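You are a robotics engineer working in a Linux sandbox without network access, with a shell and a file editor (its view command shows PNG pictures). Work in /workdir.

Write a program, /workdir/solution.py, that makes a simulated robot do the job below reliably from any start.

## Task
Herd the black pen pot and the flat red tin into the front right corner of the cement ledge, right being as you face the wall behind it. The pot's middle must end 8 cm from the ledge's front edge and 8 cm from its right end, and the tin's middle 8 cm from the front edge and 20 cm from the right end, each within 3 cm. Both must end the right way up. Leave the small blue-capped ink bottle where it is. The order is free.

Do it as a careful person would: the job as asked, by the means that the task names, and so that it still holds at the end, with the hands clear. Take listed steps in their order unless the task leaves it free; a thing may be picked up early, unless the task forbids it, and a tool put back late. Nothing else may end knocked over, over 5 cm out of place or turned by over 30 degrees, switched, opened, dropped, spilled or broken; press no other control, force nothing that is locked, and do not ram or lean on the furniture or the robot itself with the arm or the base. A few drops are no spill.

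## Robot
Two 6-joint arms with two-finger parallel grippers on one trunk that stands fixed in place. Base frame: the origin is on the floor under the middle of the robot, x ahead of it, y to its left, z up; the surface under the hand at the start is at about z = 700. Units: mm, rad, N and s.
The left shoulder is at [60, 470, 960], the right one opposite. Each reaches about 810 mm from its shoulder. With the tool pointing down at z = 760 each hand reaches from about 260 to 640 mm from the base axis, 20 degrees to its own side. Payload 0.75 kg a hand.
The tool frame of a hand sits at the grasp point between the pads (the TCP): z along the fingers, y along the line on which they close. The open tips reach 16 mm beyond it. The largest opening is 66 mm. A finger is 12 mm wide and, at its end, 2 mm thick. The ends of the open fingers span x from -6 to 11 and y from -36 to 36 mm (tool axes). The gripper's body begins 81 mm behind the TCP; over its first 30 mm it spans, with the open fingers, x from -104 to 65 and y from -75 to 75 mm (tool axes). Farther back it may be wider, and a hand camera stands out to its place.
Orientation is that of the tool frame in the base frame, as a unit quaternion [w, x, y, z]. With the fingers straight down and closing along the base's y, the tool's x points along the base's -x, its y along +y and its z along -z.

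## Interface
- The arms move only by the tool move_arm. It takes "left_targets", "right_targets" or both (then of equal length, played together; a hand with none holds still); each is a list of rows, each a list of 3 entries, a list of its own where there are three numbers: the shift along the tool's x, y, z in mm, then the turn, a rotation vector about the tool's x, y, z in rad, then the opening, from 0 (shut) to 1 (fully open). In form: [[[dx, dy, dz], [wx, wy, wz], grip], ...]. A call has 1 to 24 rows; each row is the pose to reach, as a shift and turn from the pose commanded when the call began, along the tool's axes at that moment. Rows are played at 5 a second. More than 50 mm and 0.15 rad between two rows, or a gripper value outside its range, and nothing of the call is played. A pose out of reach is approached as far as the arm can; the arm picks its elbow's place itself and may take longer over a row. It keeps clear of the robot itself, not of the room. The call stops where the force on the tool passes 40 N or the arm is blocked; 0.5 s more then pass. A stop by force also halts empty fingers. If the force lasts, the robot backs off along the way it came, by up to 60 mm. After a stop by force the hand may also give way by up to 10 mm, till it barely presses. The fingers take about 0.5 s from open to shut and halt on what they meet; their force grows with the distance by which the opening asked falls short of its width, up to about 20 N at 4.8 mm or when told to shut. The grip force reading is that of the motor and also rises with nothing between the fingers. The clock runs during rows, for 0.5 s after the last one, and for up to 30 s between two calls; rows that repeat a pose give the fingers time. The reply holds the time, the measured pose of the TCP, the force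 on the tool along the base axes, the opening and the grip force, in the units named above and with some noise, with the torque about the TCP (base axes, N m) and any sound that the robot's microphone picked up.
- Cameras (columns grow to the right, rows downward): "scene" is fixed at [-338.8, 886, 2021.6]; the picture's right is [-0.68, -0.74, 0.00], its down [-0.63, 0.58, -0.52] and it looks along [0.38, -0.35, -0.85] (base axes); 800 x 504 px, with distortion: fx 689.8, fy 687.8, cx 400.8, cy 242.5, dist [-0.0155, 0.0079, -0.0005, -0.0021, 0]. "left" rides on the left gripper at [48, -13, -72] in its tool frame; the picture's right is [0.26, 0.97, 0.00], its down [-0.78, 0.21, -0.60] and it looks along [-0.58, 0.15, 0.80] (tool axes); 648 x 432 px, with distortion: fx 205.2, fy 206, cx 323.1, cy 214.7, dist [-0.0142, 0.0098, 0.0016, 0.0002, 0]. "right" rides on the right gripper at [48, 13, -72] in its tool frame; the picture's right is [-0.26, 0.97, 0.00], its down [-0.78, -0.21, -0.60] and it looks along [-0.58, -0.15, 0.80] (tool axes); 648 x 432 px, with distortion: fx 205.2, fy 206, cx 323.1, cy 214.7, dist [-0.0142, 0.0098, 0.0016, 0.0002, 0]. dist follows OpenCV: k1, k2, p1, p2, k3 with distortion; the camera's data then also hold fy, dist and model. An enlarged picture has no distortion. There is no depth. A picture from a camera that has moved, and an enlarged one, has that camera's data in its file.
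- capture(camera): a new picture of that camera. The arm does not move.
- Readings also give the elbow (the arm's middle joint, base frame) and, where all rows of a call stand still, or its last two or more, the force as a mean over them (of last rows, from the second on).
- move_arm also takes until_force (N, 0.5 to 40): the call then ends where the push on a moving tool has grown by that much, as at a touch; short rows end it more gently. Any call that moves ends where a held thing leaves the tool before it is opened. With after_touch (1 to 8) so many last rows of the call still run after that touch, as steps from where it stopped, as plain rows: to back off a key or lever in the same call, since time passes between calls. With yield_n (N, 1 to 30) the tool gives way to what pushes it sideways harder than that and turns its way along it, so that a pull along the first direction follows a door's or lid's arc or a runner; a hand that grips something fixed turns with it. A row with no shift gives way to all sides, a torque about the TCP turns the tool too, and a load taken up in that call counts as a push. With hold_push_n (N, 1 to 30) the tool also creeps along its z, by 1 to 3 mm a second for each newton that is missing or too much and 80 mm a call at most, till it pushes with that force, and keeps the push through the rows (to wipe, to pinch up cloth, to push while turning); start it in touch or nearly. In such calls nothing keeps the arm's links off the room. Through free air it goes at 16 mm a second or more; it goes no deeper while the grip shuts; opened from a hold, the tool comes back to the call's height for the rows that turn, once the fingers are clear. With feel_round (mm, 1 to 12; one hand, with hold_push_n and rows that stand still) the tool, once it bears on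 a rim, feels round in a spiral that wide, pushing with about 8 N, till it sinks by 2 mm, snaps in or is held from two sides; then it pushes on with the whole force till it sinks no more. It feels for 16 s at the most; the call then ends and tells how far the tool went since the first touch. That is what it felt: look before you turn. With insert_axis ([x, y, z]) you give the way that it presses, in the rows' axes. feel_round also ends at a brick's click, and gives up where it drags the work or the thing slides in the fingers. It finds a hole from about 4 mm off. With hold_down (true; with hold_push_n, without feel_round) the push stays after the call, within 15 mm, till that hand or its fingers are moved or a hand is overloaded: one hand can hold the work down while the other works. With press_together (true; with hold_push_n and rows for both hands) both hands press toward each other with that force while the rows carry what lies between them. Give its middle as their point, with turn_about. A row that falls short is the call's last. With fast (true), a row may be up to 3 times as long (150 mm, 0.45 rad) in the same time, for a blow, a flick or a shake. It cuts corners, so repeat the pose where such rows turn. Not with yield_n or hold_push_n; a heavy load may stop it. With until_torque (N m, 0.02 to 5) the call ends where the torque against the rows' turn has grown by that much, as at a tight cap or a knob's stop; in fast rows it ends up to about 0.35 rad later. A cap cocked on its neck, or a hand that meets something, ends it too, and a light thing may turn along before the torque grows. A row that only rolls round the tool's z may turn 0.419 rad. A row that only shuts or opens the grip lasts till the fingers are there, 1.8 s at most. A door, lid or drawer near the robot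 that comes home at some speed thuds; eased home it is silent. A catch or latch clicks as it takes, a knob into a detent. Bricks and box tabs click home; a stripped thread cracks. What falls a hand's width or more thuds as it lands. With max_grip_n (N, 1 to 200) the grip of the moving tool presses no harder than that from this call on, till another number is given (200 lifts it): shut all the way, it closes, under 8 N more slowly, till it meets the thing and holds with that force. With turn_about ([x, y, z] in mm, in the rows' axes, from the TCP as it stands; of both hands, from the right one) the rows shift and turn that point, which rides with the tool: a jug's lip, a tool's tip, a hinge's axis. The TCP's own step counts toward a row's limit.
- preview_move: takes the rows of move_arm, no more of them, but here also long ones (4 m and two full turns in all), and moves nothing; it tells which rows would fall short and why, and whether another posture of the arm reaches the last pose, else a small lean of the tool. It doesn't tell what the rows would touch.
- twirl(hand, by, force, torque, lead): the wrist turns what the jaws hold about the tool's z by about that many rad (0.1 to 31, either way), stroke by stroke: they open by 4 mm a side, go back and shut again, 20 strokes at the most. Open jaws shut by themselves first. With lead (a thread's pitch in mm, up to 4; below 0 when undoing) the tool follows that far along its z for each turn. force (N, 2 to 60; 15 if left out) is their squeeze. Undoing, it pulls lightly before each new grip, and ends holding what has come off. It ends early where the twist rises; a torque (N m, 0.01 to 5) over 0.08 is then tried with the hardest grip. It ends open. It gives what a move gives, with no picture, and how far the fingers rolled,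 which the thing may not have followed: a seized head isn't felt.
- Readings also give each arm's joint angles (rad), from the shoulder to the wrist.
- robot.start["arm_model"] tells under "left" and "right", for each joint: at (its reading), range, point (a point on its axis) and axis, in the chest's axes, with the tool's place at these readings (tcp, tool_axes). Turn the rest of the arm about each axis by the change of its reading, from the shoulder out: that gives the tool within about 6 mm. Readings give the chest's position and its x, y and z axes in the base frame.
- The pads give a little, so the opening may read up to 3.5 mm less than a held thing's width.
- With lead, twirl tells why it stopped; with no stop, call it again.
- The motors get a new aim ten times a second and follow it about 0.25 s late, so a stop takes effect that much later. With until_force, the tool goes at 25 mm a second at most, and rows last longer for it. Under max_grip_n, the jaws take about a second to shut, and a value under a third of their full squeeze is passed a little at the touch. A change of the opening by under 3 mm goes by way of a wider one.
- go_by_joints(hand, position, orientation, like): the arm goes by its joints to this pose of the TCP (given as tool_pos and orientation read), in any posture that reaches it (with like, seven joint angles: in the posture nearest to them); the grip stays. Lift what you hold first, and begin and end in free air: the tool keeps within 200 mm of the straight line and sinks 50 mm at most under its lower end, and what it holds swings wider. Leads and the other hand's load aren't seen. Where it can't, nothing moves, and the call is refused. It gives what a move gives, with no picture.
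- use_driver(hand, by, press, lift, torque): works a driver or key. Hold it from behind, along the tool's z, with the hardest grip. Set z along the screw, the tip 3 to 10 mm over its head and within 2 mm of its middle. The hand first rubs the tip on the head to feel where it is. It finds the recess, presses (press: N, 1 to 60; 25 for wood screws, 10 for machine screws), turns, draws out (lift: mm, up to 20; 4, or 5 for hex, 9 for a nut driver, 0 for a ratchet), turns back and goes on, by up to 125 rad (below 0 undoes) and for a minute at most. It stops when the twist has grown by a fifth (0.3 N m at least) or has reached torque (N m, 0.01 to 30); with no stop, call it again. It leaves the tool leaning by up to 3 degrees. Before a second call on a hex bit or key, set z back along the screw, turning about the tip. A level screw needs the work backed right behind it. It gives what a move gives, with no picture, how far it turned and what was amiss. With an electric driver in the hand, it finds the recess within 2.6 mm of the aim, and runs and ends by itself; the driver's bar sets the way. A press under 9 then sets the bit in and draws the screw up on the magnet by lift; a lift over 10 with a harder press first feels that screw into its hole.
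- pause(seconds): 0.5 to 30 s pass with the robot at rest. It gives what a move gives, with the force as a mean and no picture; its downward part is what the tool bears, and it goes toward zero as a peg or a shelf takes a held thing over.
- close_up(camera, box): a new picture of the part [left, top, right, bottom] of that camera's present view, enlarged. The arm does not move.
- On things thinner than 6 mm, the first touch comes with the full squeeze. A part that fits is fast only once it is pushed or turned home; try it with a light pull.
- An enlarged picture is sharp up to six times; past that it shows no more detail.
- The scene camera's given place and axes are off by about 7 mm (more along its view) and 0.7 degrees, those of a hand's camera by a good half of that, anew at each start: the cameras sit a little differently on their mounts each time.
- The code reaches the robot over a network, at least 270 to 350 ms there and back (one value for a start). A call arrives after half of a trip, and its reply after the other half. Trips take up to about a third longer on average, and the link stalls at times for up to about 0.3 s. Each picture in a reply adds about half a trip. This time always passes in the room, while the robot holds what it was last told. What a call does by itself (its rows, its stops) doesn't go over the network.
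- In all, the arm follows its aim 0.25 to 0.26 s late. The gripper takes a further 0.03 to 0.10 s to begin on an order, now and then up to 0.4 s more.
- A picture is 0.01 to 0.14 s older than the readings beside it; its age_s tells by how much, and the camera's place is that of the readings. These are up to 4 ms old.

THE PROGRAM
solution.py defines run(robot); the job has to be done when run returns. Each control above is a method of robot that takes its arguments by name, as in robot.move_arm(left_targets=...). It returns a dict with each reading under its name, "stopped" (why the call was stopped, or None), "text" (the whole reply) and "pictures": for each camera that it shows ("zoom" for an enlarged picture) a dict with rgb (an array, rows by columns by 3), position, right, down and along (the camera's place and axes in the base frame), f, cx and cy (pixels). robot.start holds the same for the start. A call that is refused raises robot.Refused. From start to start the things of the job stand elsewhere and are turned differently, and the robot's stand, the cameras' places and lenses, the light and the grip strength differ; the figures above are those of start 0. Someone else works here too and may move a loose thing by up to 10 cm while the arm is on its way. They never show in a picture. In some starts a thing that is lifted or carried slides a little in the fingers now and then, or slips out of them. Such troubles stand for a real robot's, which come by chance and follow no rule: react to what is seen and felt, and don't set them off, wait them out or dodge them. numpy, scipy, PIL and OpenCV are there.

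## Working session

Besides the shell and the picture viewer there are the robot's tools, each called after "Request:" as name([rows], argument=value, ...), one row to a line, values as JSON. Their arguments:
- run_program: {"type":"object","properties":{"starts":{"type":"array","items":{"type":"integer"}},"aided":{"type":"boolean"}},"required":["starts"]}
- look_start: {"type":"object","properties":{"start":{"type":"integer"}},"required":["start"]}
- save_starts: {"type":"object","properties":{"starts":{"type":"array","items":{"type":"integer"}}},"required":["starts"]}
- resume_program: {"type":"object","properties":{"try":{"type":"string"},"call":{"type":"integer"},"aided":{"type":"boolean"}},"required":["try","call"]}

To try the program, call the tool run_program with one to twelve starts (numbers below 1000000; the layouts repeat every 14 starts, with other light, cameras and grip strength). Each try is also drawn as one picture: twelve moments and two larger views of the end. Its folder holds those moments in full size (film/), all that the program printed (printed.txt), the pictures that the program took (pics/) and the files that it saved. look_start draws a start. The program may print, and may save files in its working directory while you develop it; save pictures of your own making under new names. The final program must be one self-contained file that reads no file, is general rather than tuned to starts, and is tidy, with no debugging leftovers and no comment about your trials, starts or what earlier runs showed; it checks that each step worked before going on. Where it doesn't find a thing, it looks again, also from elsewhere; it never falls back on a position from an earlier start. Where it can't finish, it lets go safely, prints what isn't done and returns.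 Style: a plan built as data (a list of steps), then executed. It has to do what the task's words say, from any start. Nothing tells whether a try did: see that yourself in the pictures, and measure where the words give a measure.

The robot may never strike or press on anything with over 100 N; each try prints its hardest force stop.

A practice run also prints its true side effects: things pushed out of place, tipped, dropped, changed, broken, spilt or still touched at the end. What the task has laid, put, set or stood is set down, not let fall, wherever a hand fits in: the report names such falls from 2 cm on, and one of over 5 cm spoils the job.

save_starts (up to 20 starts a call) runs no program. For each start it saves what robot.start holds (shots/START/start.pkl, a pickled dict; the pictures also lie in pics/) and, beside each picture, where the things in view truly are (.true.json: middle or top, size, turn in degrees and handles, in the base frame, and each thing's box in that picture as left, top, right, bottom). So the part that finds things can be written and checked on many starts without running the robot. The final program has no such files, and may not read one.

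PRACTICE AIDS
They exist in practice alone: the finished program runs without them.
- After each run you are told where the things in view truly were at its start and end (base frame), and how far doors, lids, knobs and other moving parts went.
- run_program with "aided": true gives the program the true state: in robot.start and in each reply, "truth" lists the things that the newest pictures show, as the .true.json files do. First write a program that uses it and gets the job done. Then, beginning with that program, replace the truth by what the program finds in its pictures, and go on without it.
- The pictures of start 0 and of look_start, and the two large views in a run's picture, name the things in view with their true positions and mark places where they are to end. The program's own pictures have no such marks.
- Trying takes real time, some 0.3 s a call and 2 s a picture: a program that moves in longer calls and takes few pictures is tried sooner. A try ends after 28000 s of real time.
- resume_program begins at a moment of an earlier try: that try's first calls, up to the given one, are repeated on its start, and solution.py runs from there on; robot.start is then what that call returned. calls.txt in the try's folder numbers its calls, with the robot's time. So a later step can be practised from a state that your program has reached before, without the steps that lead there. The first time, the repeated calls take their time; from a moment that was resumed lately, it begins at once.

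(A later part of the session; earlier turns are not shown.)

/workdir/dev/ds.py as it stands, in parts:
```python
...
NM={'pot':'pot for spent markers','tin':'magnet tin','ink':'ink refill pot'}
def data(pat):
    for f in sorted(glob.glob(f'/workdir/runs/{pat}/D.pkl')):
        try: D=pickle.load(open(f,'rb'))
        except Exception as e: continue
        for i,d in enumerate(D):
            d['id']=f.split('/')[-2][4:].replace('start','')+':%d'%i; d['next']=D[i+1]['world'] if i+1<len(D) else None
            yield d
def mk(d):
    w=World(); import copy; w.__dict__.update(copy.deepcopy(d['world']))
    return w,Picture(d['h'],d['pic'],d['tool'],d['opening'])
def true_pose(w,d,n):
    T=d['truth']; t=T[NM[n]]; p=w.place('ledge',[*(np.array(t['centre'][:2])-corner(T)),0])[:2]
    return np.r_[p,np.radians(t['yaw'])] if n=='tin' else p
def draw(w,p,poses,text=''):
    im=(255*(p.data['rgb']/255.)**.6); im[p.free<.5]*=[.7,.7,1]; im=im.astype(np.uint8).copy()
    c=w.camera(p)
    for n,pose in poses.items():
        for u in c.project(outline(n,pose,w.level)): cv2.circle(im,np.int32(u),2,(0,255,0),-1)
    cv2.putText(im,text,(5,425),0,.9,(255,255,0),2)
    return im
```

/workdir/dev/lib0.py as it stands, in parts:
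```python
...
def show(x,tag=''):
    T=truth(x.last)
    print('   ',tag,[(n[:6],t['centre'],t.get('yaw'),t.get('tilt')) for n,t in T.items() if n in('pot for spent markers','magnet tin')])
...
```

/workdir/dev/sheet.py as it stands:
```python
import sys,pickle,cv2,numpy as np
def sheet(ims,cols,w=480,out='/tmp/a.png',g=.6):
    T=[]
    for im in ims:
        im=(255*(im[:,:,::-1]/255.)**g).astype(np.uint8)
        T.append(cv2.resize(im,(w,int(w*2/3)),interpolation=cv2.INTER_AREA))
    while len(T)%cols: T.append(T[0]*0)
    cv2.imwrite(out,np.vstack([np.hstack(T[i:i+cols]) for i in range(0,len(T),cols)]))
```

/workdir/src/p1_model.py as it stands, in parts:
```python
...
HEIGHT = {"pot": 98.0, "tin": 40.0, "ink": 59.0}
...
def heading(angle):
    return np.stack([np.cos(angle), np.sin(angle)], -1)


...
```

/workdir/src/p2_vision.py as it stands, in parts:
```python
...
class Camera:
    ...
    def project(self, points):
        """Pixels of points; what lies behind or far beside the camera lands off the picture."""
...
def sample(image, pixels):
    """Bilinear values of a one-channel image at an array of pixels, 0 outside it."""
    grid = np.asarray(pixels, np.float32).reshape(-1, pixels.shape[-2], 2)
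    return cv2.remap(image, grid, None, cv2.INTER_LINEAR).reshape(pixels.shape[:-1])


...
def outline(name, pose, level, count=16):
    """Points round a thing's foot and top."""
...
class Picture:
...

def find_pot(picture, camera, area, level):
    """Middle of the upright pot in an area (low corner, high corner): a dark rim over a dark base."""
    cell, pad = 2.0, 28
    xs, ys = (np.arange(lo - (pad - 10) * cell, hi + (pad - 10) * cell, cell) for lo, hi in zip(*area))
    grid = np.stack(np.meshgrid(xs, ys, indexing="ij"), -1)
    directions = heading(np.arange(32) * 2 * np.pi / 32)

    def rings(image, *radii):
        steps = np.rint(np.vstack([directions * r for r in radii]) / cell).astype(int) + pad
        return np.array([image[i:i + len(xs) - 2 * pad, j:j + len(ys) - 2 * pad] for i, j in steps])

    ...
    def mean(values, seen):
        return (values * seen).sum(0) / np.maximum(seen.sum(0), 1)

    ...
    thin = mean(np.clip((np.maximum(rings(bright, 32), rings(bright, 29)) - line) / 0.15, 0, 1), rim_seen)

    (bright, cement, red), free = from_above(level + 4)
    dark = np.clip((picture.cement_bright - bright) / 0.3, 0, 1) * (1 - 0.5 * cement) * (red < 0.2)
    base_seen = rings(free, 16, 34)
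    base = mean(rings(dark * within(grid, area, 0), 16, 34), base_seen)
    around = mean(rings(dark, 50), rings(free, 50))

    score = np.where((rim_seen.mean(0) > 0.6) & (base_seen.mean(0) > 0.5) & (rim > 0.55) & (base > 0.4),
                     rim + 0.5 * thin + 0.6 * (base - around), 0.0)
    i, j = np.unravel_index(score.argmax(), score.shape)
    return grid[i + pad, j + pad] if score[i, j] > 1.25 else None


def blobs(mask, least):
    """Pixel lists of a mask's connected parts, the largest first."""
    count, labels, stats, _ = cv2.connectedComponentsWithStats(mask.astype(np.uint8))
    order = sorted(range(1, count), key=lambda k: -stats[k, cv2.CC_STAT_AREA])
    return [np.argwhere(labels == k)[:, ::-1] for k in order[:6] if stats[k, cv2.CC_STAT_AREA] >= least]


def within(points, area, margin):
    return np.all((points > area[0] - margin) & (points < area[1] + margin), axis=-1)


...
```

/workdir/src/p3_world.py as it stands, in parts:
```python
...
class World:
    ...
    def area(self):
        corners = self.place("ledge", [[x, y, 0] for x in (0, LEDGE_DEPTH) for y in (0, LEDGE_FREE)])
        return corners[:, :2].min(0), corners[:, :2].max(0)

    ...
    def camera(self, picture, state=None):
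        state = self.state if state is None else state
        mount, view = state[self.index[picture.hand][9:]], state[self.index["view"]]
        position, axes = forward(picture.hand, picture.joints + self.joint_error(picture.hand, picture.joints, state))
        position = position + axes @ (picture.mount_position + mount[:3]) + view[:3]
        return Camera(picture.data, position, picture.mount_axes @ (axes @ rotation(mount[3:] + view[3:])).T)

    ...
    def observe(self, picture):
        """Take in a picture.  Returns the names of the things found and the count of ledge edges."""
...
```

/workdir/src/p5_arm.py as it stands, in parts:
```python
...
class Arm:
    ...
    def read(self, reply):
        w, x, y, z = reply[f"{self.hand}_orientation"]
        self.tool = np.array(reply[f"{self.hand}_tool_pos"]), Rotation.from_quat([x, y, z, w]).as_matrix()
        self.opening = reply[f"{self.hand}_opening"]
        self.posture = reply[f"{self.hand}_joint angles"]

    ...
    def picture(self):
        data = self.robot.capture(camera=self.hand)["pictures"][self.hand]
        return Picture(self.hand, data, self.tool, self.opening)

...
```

View /tmp/a.png

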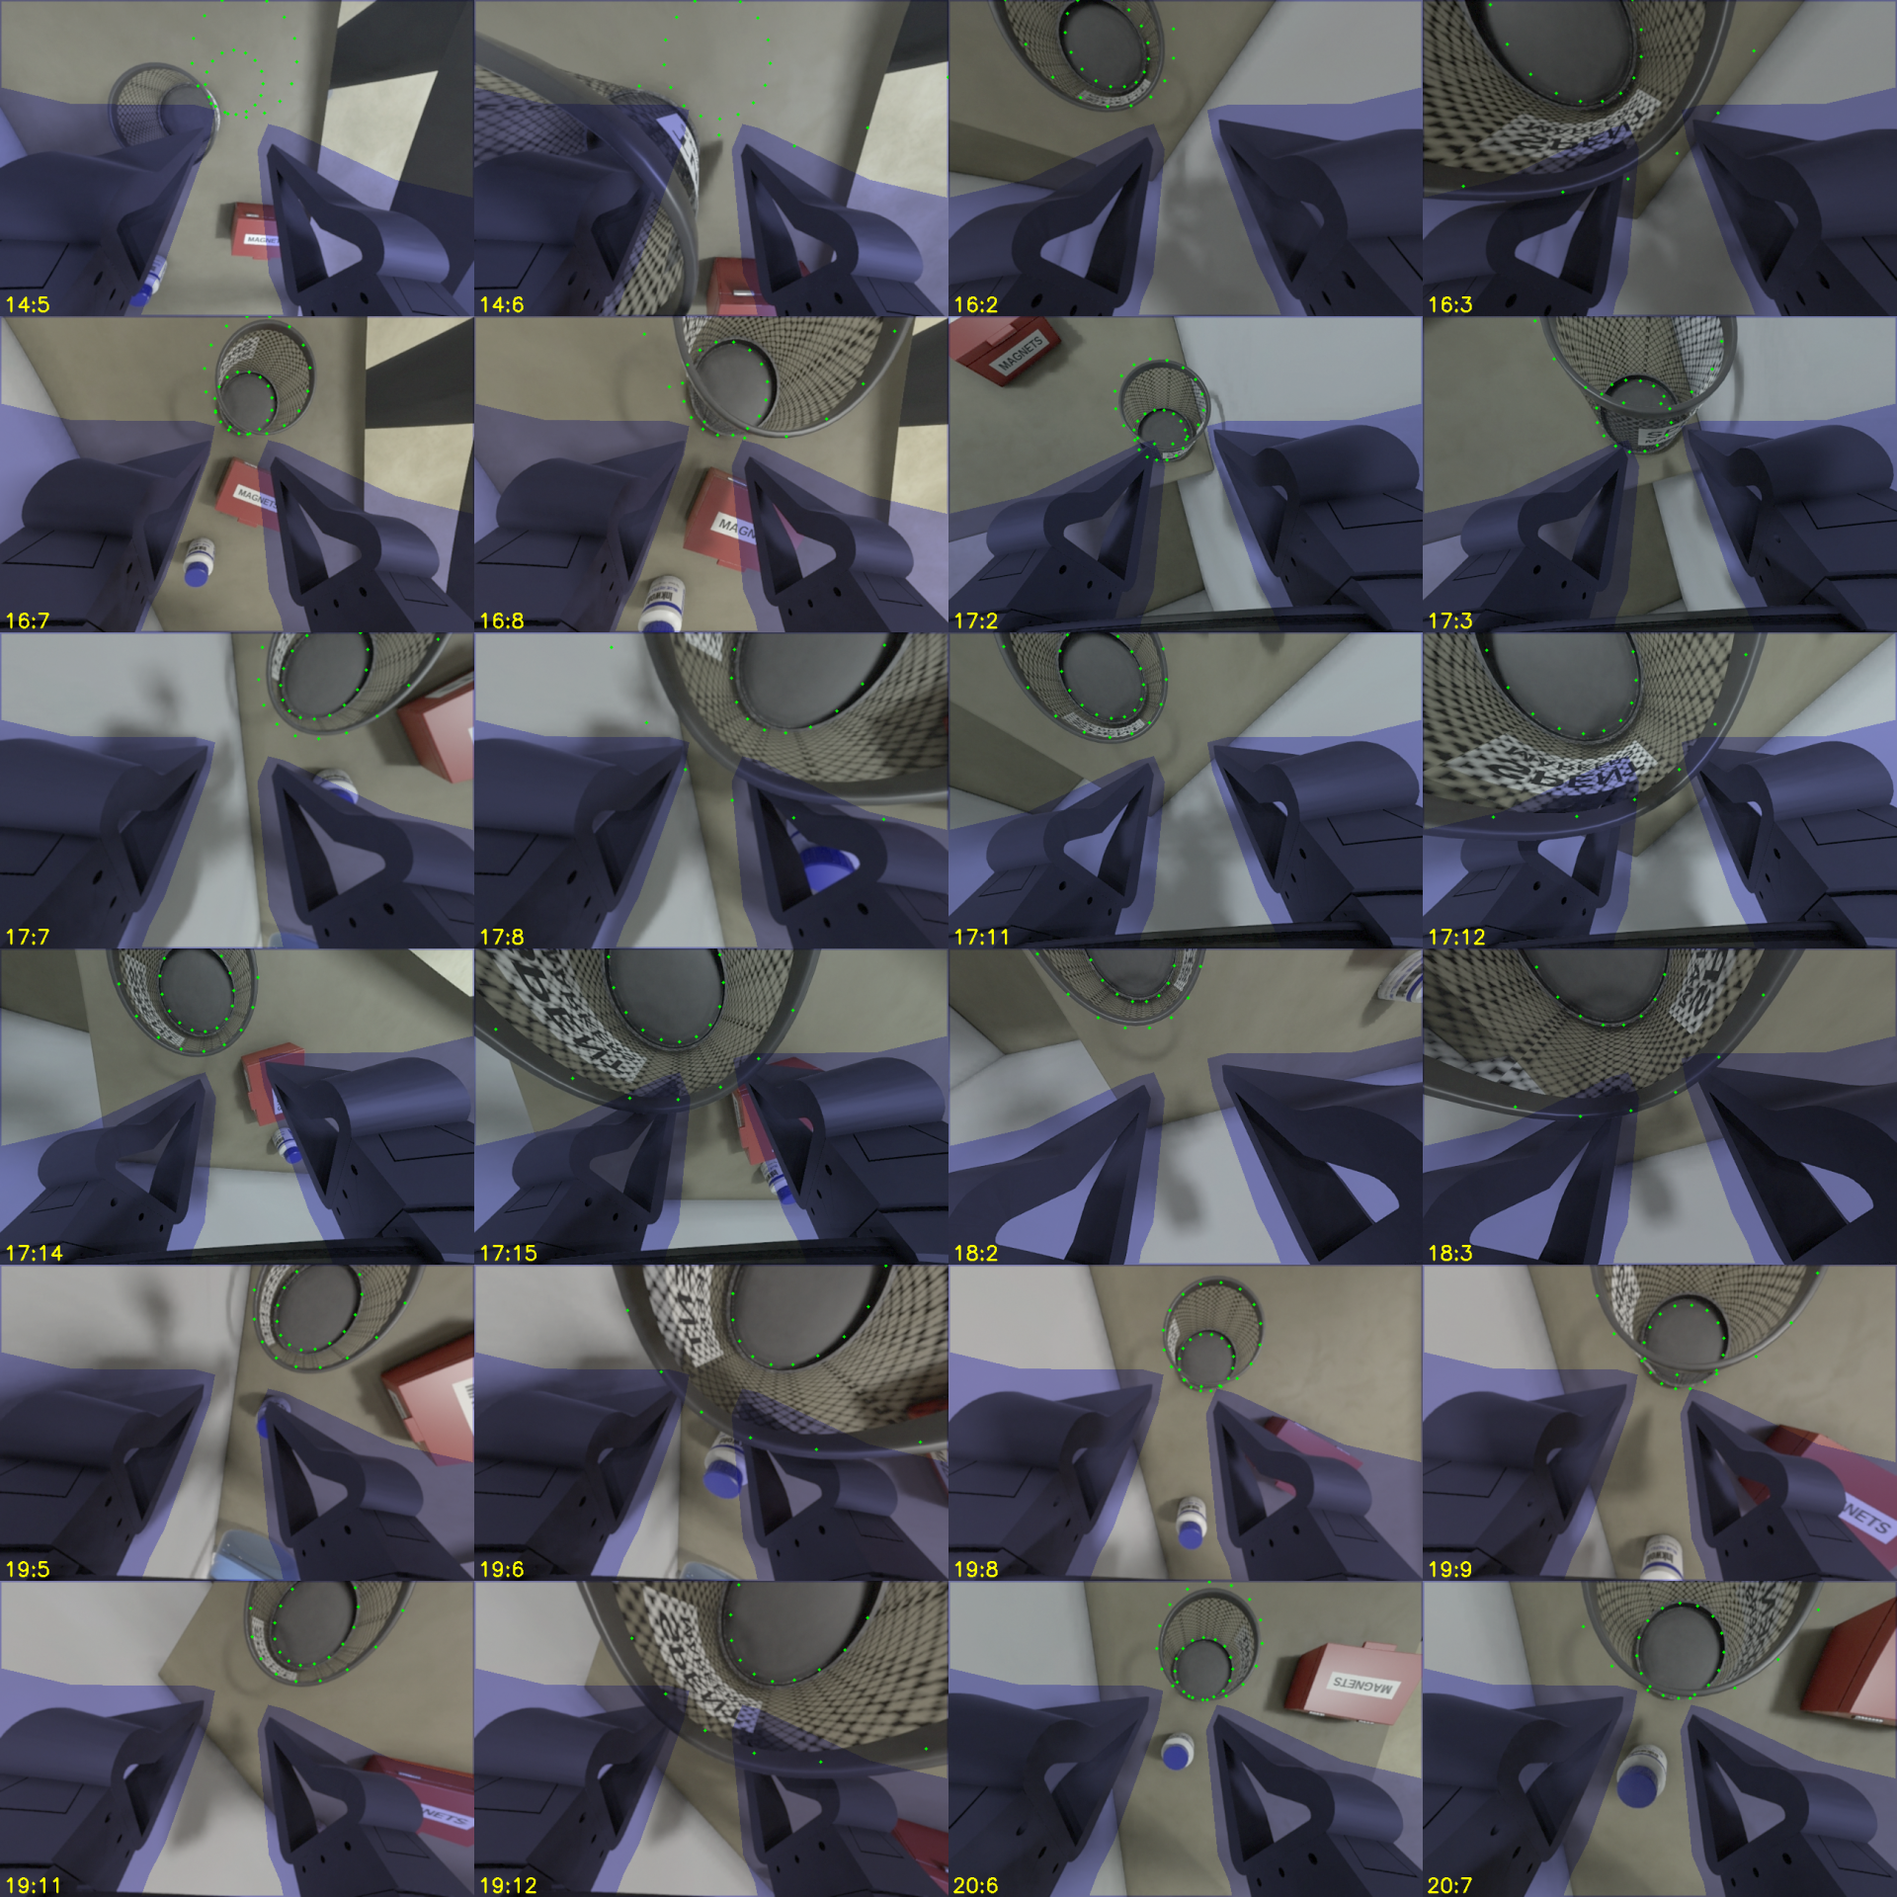

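```bash
cd /workdir
cat > /tmp/t.py <<'E'
exec(open('/workdir/dev/ds.py').read())
ims=[];ims2=[]
for d in data('01[34]_*'):
    if d['id'] in('27:0','27:9','22:8','22:9','14:3','24:2','22:16','16:6'):
        w,p=mk(d); f,_=w.observe(p); ims2.append(draw(w,p,{n:w.things[n] for n in f},d['id']))
    if d['tag']=='look' or d['thing']!='tin': continue
    w,p=mk(d); ims.append(draw(w,p,{'tin':w.things['tin']},d['id']))
print(len(ims)); sheet(ims2+[ims[k+j] for k in range(0,64,8) for j in (0,1)],4,480,g=1)
E
python3 /tmp/t.py; grep -v confirm runs/014_start27/log.txt
```

```text
64
    9 #5 look 0 r 2 ledge [-21.  -4.] -0.1 700  ink [307. 256.]e[ 7. -7.] tin [197. 204.]e[12. -4.]-0
   14 #7 look 1 r 3 ledge [3. 1.] -0.2 699  ink [301. 262.]e[ 1. -1.] pot [192.  51.]e[ 1. -2.] tin [186. 207.]e[ 1. -1.]-0
   18 #9 look 2 r 3 ledge [4. 2.] -0.2 699  ink [301. 262.]e[ 1. -2.] pot [190.  52.]e[-1. -2.] tin [186. 206.]e[ 1. -3.]0
   18 #9 plan 0.1s ['pot', 'tin'] pr tr tl
   24 #13 PUSH pot r d166 L114 o46 a10 s-0 tw-0 h52 c26 to [80. 80.]
   29 #14    -> True track [3. 0. 1.] F [11.  7. -8.]
   35 #18 look 5 r 3 ledge [3. 2.] -0.3 699  ink [299. 261.]e[-1. -2.] pot [82. 80.]e[ 0. -3.] tin [186. 206.]e[ 1. -2.]-0
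   35 #18 plan 0.1s ['tin'] tr tl
   44 #22 PUSH tin r d135 L80 o46 a10 s-10 tw2 h16 c28 to [129. 263.]
   48 #23    -> True track [ 1. -1.  3.] F [19. 19. -9.]
   55 #27 look 8 r 3 ledge [3. 1.] -0.3 699  ink [301. 261.]e[ 1. -2.] pot [82. 82.]e[-0. -1.] tin [130. 265.]e[ 1. -0.]1
   63 #30 look 9 l 1 ledge [3. 1.] -0.3 699  ink [298. 241.]e[ -2. -23.] tin [129. 247.]e[ -0. -19.]-2
   67 #32 look 10 l 3 ledge [1. 1.] -0.4 699  ink [298. 259.]e[-2. -5.] tin [128. 261.]e[-1. -4.]-0
   71 #34 look 11 l 3 ledge [1. 1.] -0.4 699  ink [298. 259.]e[-2. -4.] pot [81. 80.]e[-1. -2.]
   71 #34 plan 0.0s ['tin'] tl
   78 #38 PUSH tin l d231 L78 o46 a20 s10 tw-4 h18 c15 to [ 80. 200.]
   82 #39    -> True track [ 1.  0. -2.] F [-12.  15.   5.]
   89 #43 look 14 l 3 ledge [1. 1.] -0.3 699  ink [299. 261.]e[-1. -3.] pot [81. 83.]e[-1.  1.] tin [ 80. 201.]e[-0. -2.]-0
   97 #46 look 15 r 3 ledge [1. 2.] -0.3 699  ink [300. 262.]e[ 0. -2.] pot [82. 80.]e[ 0. -3.] tin [ 80. 202.]e[ 0. -1.]-0
```

View /tmp/a.png

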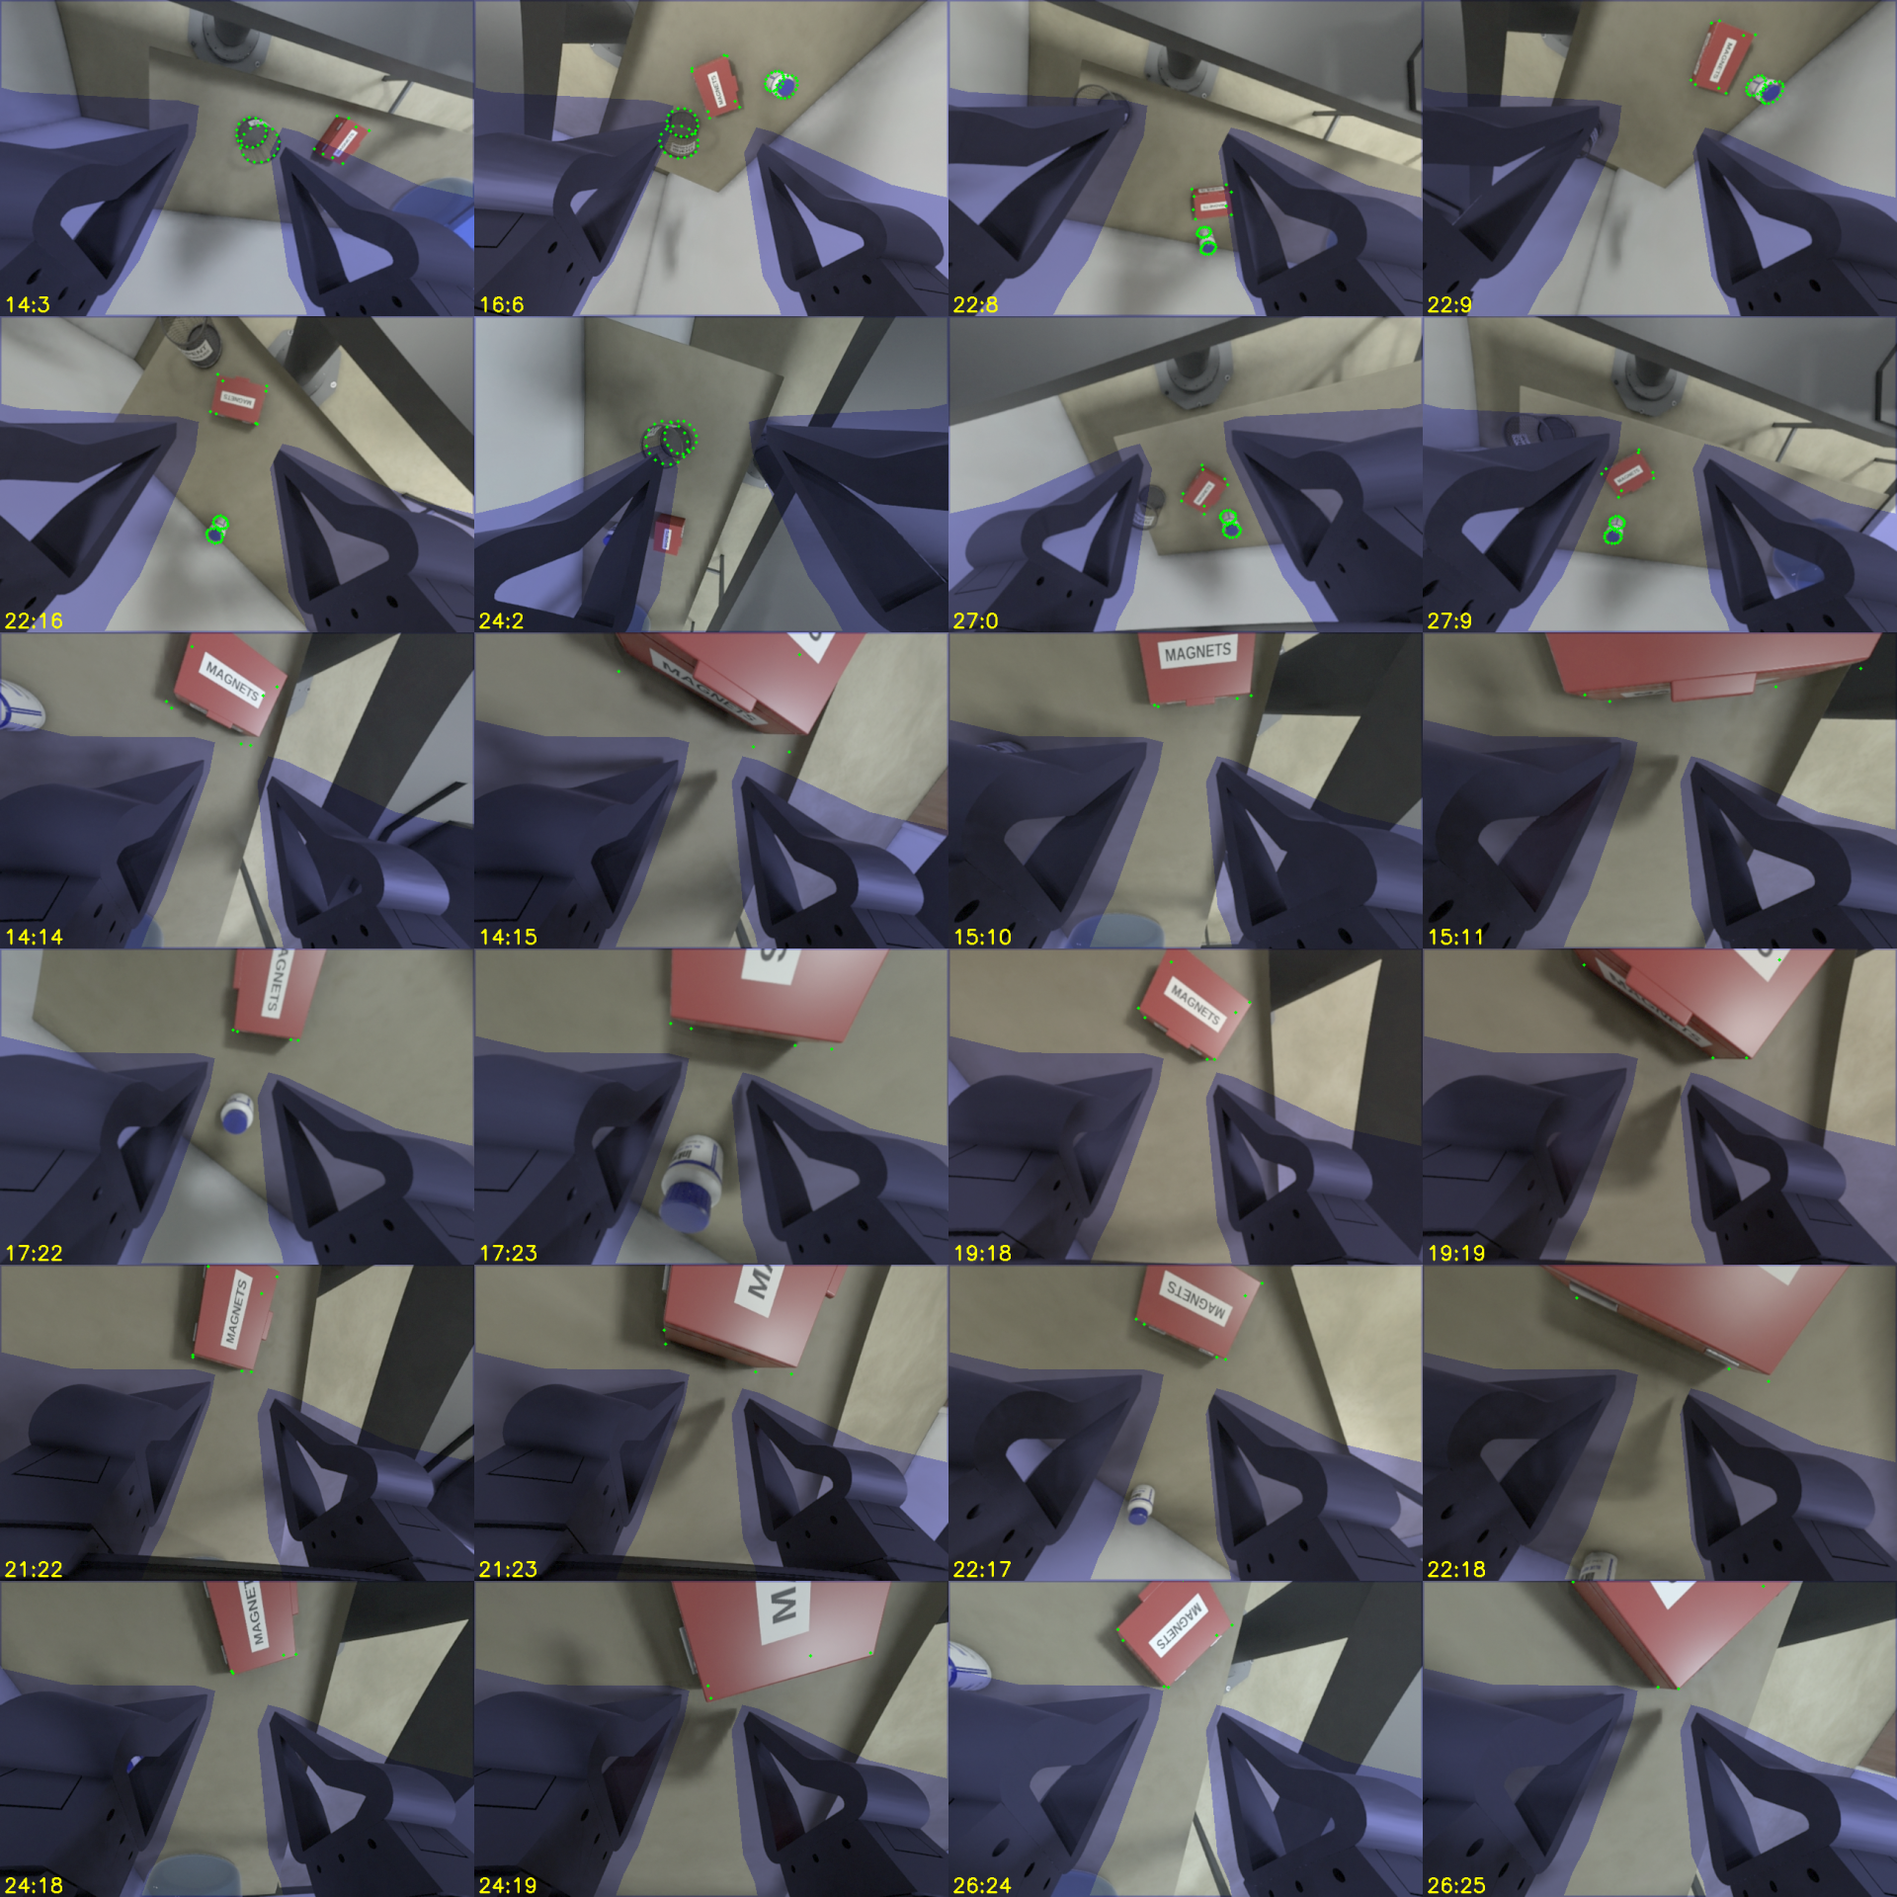

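```bash
cd /workdir
cat > /tmp/t.py <<'E'
exec(open('/workdir/dev/ds.py').read())
src=open('/workdir/src/p2_vision.py').read()
a=src.index('def find_pot'); b=src.index('def blobs')
f=src[a:b].replace("    return grid[i + pad, j + pad] if score[i, j] > 1.25 else None","    return dict(grid=grid[pad:-pad,pad:-pad],score=score,rim=rim,thin=thin,base=base,around=around,rs=rim_seen.mean(0),grey=grey2,ga=ga)")
f=f.replace("    score = np.where","""    px=camera.project(np.dstack([grid, np.full(grid.shape[:2], level+4)])); yel=sample(picture.yellow,px)
    grey2=mean(rings(yel,16,28),rings(free,16,28)); ga=mean(rings(yel,50),rings(free,50))
    score = np.where""").replace('find_pot','fp')
exec(f)
R=[]
for d in data('01[34]_*'):
    if d['tag']!='look' or NM['pot'] not in d['truth']: continue
    w,p=mk(d); found,ne=w.observe(p); t=true_pose(w,d,'pot')
    vis=(sample(p.free,w.camera(p).project(outline('pot',t,w.level)))>.99).mean()
    if vis<.9: continue
    o=fp(p,w.camera(p),w.area(),w.level); near=np.linalg.norm(o['grid']-t,axis=-1)<12
    k=np.unravel_index(np.where(near,o['rim']+.5*o['thin'],-9).argmax(),near.shape)
    R.append([o[n][k] for n in('score','rim','thin','base','around','rs','grey','ga')])
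    if o['score'][k]<1.4: print(d['id'],np.round(R[-1],2),'pot' in found)
R=np.array(R); print(len(R)); print(np.percentile(R,[0,5,25,50,75,95,100],axis=0).round(2))
E
python3 /tmp/t.py
```

```text
17:16 [ 0.    0.52  0.78  1.    0.45  1.   -0.23 -0.04] False
17:17 [ 1.39  0.82  0.64  1.    0.58  1.   -0.22 -0.07] True
17:18 [ 1.31  0.62  0.77  1.    0.49  1.   -0.2  -0.02] True
18:0 [ 1.37  0.82  0.5   0.93  0.43  1.   -0.22 -0.03] True
19:10 [ 1.38  0.7   0.63  1.    0.39  1.   -0.2  -0.03] True
19:13 [ 0.    0.53  0.75  0.98  0.42  1.   -0.21 -0.04] False
20:3 [ 0.    0.48  0.66  0.65  0.26  0.69 -0.22 -0.06] False
20:5 [ 1.26  0.62  0.83  0.59  0.22  1.   -0.2  -0.04] True
20:14 [ 1.33  0.67  0.71  1.    0.48  1.   -0.21 -0.02] True
21:18 [ 1.3   0.59  0.77  0.95  0.4   1.   -0.22 -0.04] True
23:10 [ 1.33  0.55  0.96  0.96  0.46  0.84 -0.21 -0.02] False
24:12 [ 0.    0.49  0.9   0.96  0.19  1.   -0.22 -0.03] False
24:13 [ 0.    0.39  0.87  0.97  0.2   1.   -0.22 -0.03] False
25:10 [ 1.34  0.81  0.92  0.64  0.52  0.94 -0.19 -0.04] True
95
[[ 0.    0.39  0.5   0.59  0.14  0.69 -0.24 -0.11]
 [ 0.89  0.55  0.56  0.8   0.19  0.83 -0.23 -0.07]
 [ 1.43  0.69  0.64  0.96  0.27  1.   -0.22 -0.05]
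 [ 1.52  0.8   0.74  1.    0.35  1.   -0.22 -0.03]
 [ 1.63  0.95  0.83  1.    0.45  1.   -0.21 -0.03]
 [ 1.78  1.    0.93  1.    0.55  1.   -0.2  -0.01]
 [ 1.94  1.    1.    1.    0.58  1.   -0.19 -0.  ]]
```

```bash
cd /workdir
python3 - <<'E'
p='/workdir/src/p2_vision.py'; s=open(p).read()
a=s.index('def find_pot'); b=s.index('def blobs')
s=s[:a]+'''class PlanView:
    """A picture's channels laid out on one level, to be read in rings round each candidate middle."""

    def __init__(self, picture, camera, area, z):
        cell, self.pad = 2.0, 28
        xs, ys = (np.arange(lo - self.pad * cell, hi + (self.pad + 1) * cell, cell) for lo, hi in zip(*area))
        self.grid = np.stack(np.meshgrid(xs, ys, indexing="ij"), -1)
        self.middles = self.grid[self.pad:-self.pad, self.pad:-self.pad]
        self.directions = heading(np.arange(32) * 2 * np.pi / 32) / cell
        pixels = camera.project(np.dstack([self.grid, np.full(self.grid.shape[:2], z)]))
        self.bright, self.red, self.yellow = (sample(c, pixels) for c in (picture.bright, picture.red, picture.yellow))
        self.free = sample(picture.free, pixels) > 0.99

    def rings(self, image, *radii):
        steps = np.rint(np.vstack([self.directions * r for r in radii])).astype(int) + self.pad
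        return np.array([image[i:i + self.middles.shape[0], j:j + self.middles.shape[1]] for i, j in steps])

    def best(self, score):
        """The highest score and its middle."""
        k = np.unravel_index(score.argmax(), score.shape)
        return score[k], self.middles[k]


def mean_seen(values, seen):
    return (values * seen).sum(0) / np.maximum(seen.sum(0), 1)


def find_pot(picture, camera, area, level):
    """Middle of the upright pot in an area (low corner, high corner): a dark rim over a grey base."""
    area = area[0] + 16, area[1] - 16
    top = PlanView(picture, camera, area, level + HEIGHT["pot"] - 2)
    rim_seen = top.rings(top.free, 45) & top.rings(top.free, 38)
    line = np.minimum(top.rings(top.bright, 39), top.rings(top.bright, 37))
    inner = np.maximum(top.rings(top.bright, 32), top.rings(top.bright, 29))
    rim = mean_seen(np.clip((top.rings(top.bright, 45) - line) / 0.25, -0.5, 1) * (top.rings(top.red, 38) < 0.2), rim_seen)
    thin = mean_seen(np.clip((inner - line) / 0.15, 0, 1), rim_seen)

    foot = PlanView(picture, camera, area, level + 4)
    grey = (np.clip((-foot.yellow - 0.05) / 0.11, 0, 1) * (foot.yellow > -0.5) * (foot.red < 0.2)
            * (foot.bright < picture.cement_bright + 0.2) * within(foot.grid, area, 16))
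    base_seen = foot.rings(foot.free, 16, 33)
    base = mean_seen(foot.rings(grey, 16, 33), base_seen)
    around = mean_seen(foot.rings(grey, 48), foot.rings(foot.free, 48))

    likely = (rim_seen.mean(0) > 0.7) & (base_seen.mean(0) > 0.7) & (rim > 0.3) & (base > 0.5)
    score, middle = foot.best(likely * (rim + 0.5 * thin + base - around))
    return middle if score > 1.4 else None


def pot_nearby(picture, camera, pose, level):
    """Middle of the pot near a place, from close by, where only a part of its base may show."""
    foot = PlanView(picture, camera, (pose - 30, pose + 30), level + 3)
    bright, yellow = (cv2.GaussianBlur(c, (0, 0), 0.8) for c in (foot.bright, foot.yellow))
    seen = foot.rings(foot.free, 48) & foot.rings(foot.free, 28)
    line = np.min([foot.rings(bright, r) for r in (36, 38, 40)], axis=0)
    rim = np.clip((foot.rings(bright, 45) - line) / 0.25, -1, 1)
    grey = np.clip((foot.rings(yellow, 45) - foot.rings(yellow, 34)) / 0.12, -1, 1)
    score, middle = foot.best((seen.mean(0) > 0.2) * mean_seen(rim + grey, seen) / 2)
    return score, middle


'''+s[b:]
open(p,'w').write(s)
E
cat > /tmp/t.py <<'E'
exec(open('/workdir/dev/ds.py').read())
src=open('/workdir/src/p2_vision.py').read()
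a=src.index('def find_pot'); b=src.index('def pot_nearby')
exec(src[a:b].replace("    return middle if score > 1.4 else None","    return foot.middles,likely * (rim + 0.5 * thin + base - around)").replace('find_pot','fp'))
R=[];F=[];N=[];M=[]
rng=np.random.default_rng(0)
for d in data('01[34]_*'):
    if NM['pot'] not in d['truth']: continue
    w,p=mk(d)
    if d['tag']!='look':
        if d['thing']!='pot': continue
        e=w.things['pot']; t=true_pose(w,d,'pot'); sc,m=pot_nearby(p,w.camera(p),e,w.level)
        if np.linalg.norm(t-e)>15: print('moved',d['id'],round(sc,2),(m-e).round())
        else:
            N.append([sc,np.linalg.norm(m-e)])
            if sc<.55 or N[-1][1]>7: print('near',d['id'],round(sc,2),(m-e).round(),(t-e).round())
            for k in range(12):
                f=e+heading(rng.uniform(0,6.28))*rng.uniform(25,100); sc,m=pot_nearby(p,w.camera(p),f,w.level)
                if np.linalg.norm(m-f)<14: M.append(sc)
        continue
    found,ne=w.observe(p); t=true_pose(w,d,'pot')
    vis=(sample(p.free,w.camera(p).project(outline('pot',t,w.level)))>.99).mean()
    g,s=fp(p,w.camera(p),w.area(),w.level); near=np.linalg.norm(g-t,axis=-1)<18
    F.append(s[~near].max())
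    if F[-1]>1.1: print('false',d['id'],F[-1].round(2),(g[~near][s[~near].argmax()]-t).round(),s[near].max().round(2))
    if vis>.9:
        R.append(s[near].max())
        if R[-1]<1.5: print('low',d['id'],R[-1].round(2))
P=[0,5,25,50,75,95,100]
print(np.percentile(R,P).round(2),np.percentile(F,P).round(2)); print(np.percentile(N,P,axis=0).round(2).T); print(len(M),np.round(np.sort(M)[-10:],2))
E
python3 /tmp/t.py
```

```text
false 14:3 1.17 [15. 11.] 1.86
moved 14:5 0.11 [30. 16.]
moved 14:6 0.13 [28. 30.]
near 14:8 0.69 [-6. -6.] [-5. -1.]
near 14:9 0.44 [14. -6.] [-5. -1.]
false 14:10 1.19 [ 5. 17.] 2.11
false 14:19 1.11 [-14.  12.] 1.94
false 14:22 1.1 [-14.  12.] 1.98
false 14:23 1.22 [-17.  -8.] 2.08
false 15:0 1.15 [-19.   4.] 1.93
false 15:1 1.2 [  3. -18.] 2.22
false 15:5 1.24 [-24.  -6.] 0.0
false 15:13 1.23 [-14.  12.] 2.01
near 16:3 1.0 [-2. -8.] [1. 0.]
false 16:4 1.14 [-16.  -9.] 2.12
false 16:12 1.13 [ 6. 20.] 1.33
near 17:2 0.78 [10. -2.] [2. 0.]
false 17:4 1.14 [ -6. -21.] 2.01
false 17:9 1.17 [-16.   8.] 1.95
false 17:10 1.16 [-16.  10.] 2.04
near 17:12 0.95 [ 8. -4.] [-2.  1.]
false 17:13 1.26 [19. -5.] 2.13
near 17:15 0.98 [8. 0.] [-1.  2.]
false 17:16 1.2 [-15.  16.] 1.75
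false 17:17 1.18 [  9. -16.] 1.87
false 17:18 1.12 [ 10. -16.] 1.94
false 17:24 1.19 [ 3. 22.] 1.2
false 17:25 1.1 [-19.   0.] 2.07
false 18:0 1.22 [ 14. -15.] 1.95
false 18:1 1.2 [-16.  -9.] 2.09
false 18:4 1.15 [-16.  -9.] 2.1
false 18:14 1.11 [-17.  -5.] 2.14
false 18:16 1.19 [-19.  -1.] 2.12
false 19:3 1.12 [-13. -13.] 1.87
false 19:7 1.17 [-15.  10.] 2.05
near 19:9 0.86 [-4. -6.] [-1.  1.]
near 19:12 0.92 [8. 2.] [0. 2.]
false 19:13 1.15 [-15. -11.] 1.83
false 19:14 1.1 [-13. -13.] 2.11
false 19:20 1.14 [-5. 20.] 1.99
false 20:1 1.12 [ -7. -18.] 2.19
low 20:3 1.2
false 20:11 1.13 [-17.   7.] 2.04
near 20:13 0.87 [ -6. -10.] [1. 3.]
false 20:14 1.17 [-1. 20.] 1.97
false 20:20 1.17 [ 4. 26.] 0.0
false 20:21 1.16 [-14. -12.] 2.22
false 21:3 1.18 [ 7. 17.] 2.21
false 21:5 1.12 [ 21. -11.] 1.96
moved 21:7 0.07 [20. 16.]
moved 21:8 0.16 [26. 24.]
false 21:12 1.17 [-17. -10.] 2.25
false 21:15 1.19 [16.  9.] 2.04
false 21:18 1.33 [18.  2.] 1.83
false 21:27 1.23 [ 2. 20.] 0.0
false 22:1 1.15 [-23.  -6.] 2.03
near 22:2 0.93 [ 6. -6.] [2. 1.]
near 22:3 1.0 [ 8. -6.] [2. 1.]
false 22:4 1.17 [-19.  -0.] 2.03
false 22:13 1.26 [ 6. 17.] 1.17
false 22:19 1.24 [ 8. 19.] 1.08
false 23:0 1.22 [-15.  11.] 2.07
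false 23:1 1.35 [ -1. -19.] 2.18
false 23:7 1.11 [-19.  12.] 2.08
false 23:10 1.25 [-16. -10.] 1.91
false 24:0 1.25 [-18.  10.] 1.92
false 24:1 1.21 [  0. -18.] 2.0
false 24:2 1.36 [-11. -15.] 1.49
false 24:3 1.12 [13. 15.] 1.47
false 24:9 1.22 [16. 10.] 2.02
near 24:11 0.76 [ 0. -8.] [-0.  0.]
false 24:12 1.28 [-18.  10.] 1.84
false 24:13 1.23 [-16.  14.] 1.77
false 24:24 1.21 [-22.   7.] 1.9
false 25:1 1.13 [-11. -15.] 2.13
false 25:13 1.14 [ 3. 21.] 1.04
false 26:4 1.11 [-28. -17.] 1.83
false 26:5 1.13 [-23. -11.] 2.07
false 26:6 1.13 [-26.  -9.] 1.88
moved 26:7 0.12 [ 8. 30.]
moved 26:8 0.18 [18. 30.]
false 26:9 1.16 [-17. -10.] 2.05
false 26:12 1.26 [-9. 15.] 1.98
false 26:15 1.13 [-13.  12.] 1.99
false 26:19 1.19 [-20. -12.] 2.08
false 26:22 1.18 [-17.  -9.] 2.07
false 26:29 1.21 [ 9. 27.] 0.0
false 26:30 1.1 [-15. -11.] 2.11
false 27:1 1.22 [-19.   6.] 2.0
false 27:5 1.16 [-16.  12.] 1.96
false 27:8 1.14 [-8. 18.] 1.98
false 27:15 1.22 [-14.  12.] 1.92
[1.2  1.82 1.94 2.03 2.11 2.22 2.31] [0.   0.   0.   1.08 1.16 1.25 1.36]
[[ 0.44  0.71  0.82  0.9   0.96  1.    1.  ]
 [ 0.    2.    2.    4.    6.   10.01 15.23]]
37 [0.42 0.42 0.43 0.44 0.44 0.45 0.47 0.47 0.49 0.7 ]
```

```bash
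cd /workdir
sed -i 's/return middle if score > 1.4 else None/return middle if score > 1.55 else None/' src/p2_vision.py
cat > /tmp/t.py <<'E'
exec(open('/workdir/dev/ds.py').read())
ims=[]
for d in data('01[34]_*'):
    if d['tag']=='look' or d['thing']!='pot': continue
    if d['id'] not in('14:8','14:9','16:3','16:2','17:2','17:3','17:12','17:15','19:9','19:12','20:13','22:2','22:3','24:11','18:2','18:3'): continue
    w,p=mk(d); e=w.things['pot']; g=np.mgrid[-70:70:.6,-70:70:.6].transpose(1,2,0)+e
    px=w.camera(p).project(np.dstack([g,np.full(g.shape[:2],w.level+3)]))
    b=sample(p.bright,px); y=sample(p.yellow,px); f=sample(p.free,px)
    b=np.clip((b-np.median(b[f>.9]))*130+140,0,255)*f; y=np.clip((y-np.percentile(y[f>.9],5))*700+30,0,255)*f
    im=np.dstack([np.hstack([b,y])]*3).astype(np.uint8).copy(); n=g.shape[0]
    for k in (0,n):
        for u in heading(np.arange(16)*np.pi/8)*40/.6+[n/2+k,n/2]: cv2.circle(im,np.int32(u),1,(0,255,0),-1)
    cv2.putText(im,d['id'],(3,15),0,.5,(0,255,255),1); ims.append(im)
cv2.imwrite('/tmp/a.png',np.vstack([np.hstack(ims[i:i+4]) for i in range(0,16,4)]))
E
python3 /tmp/t.py
```

```text
(no output)
```

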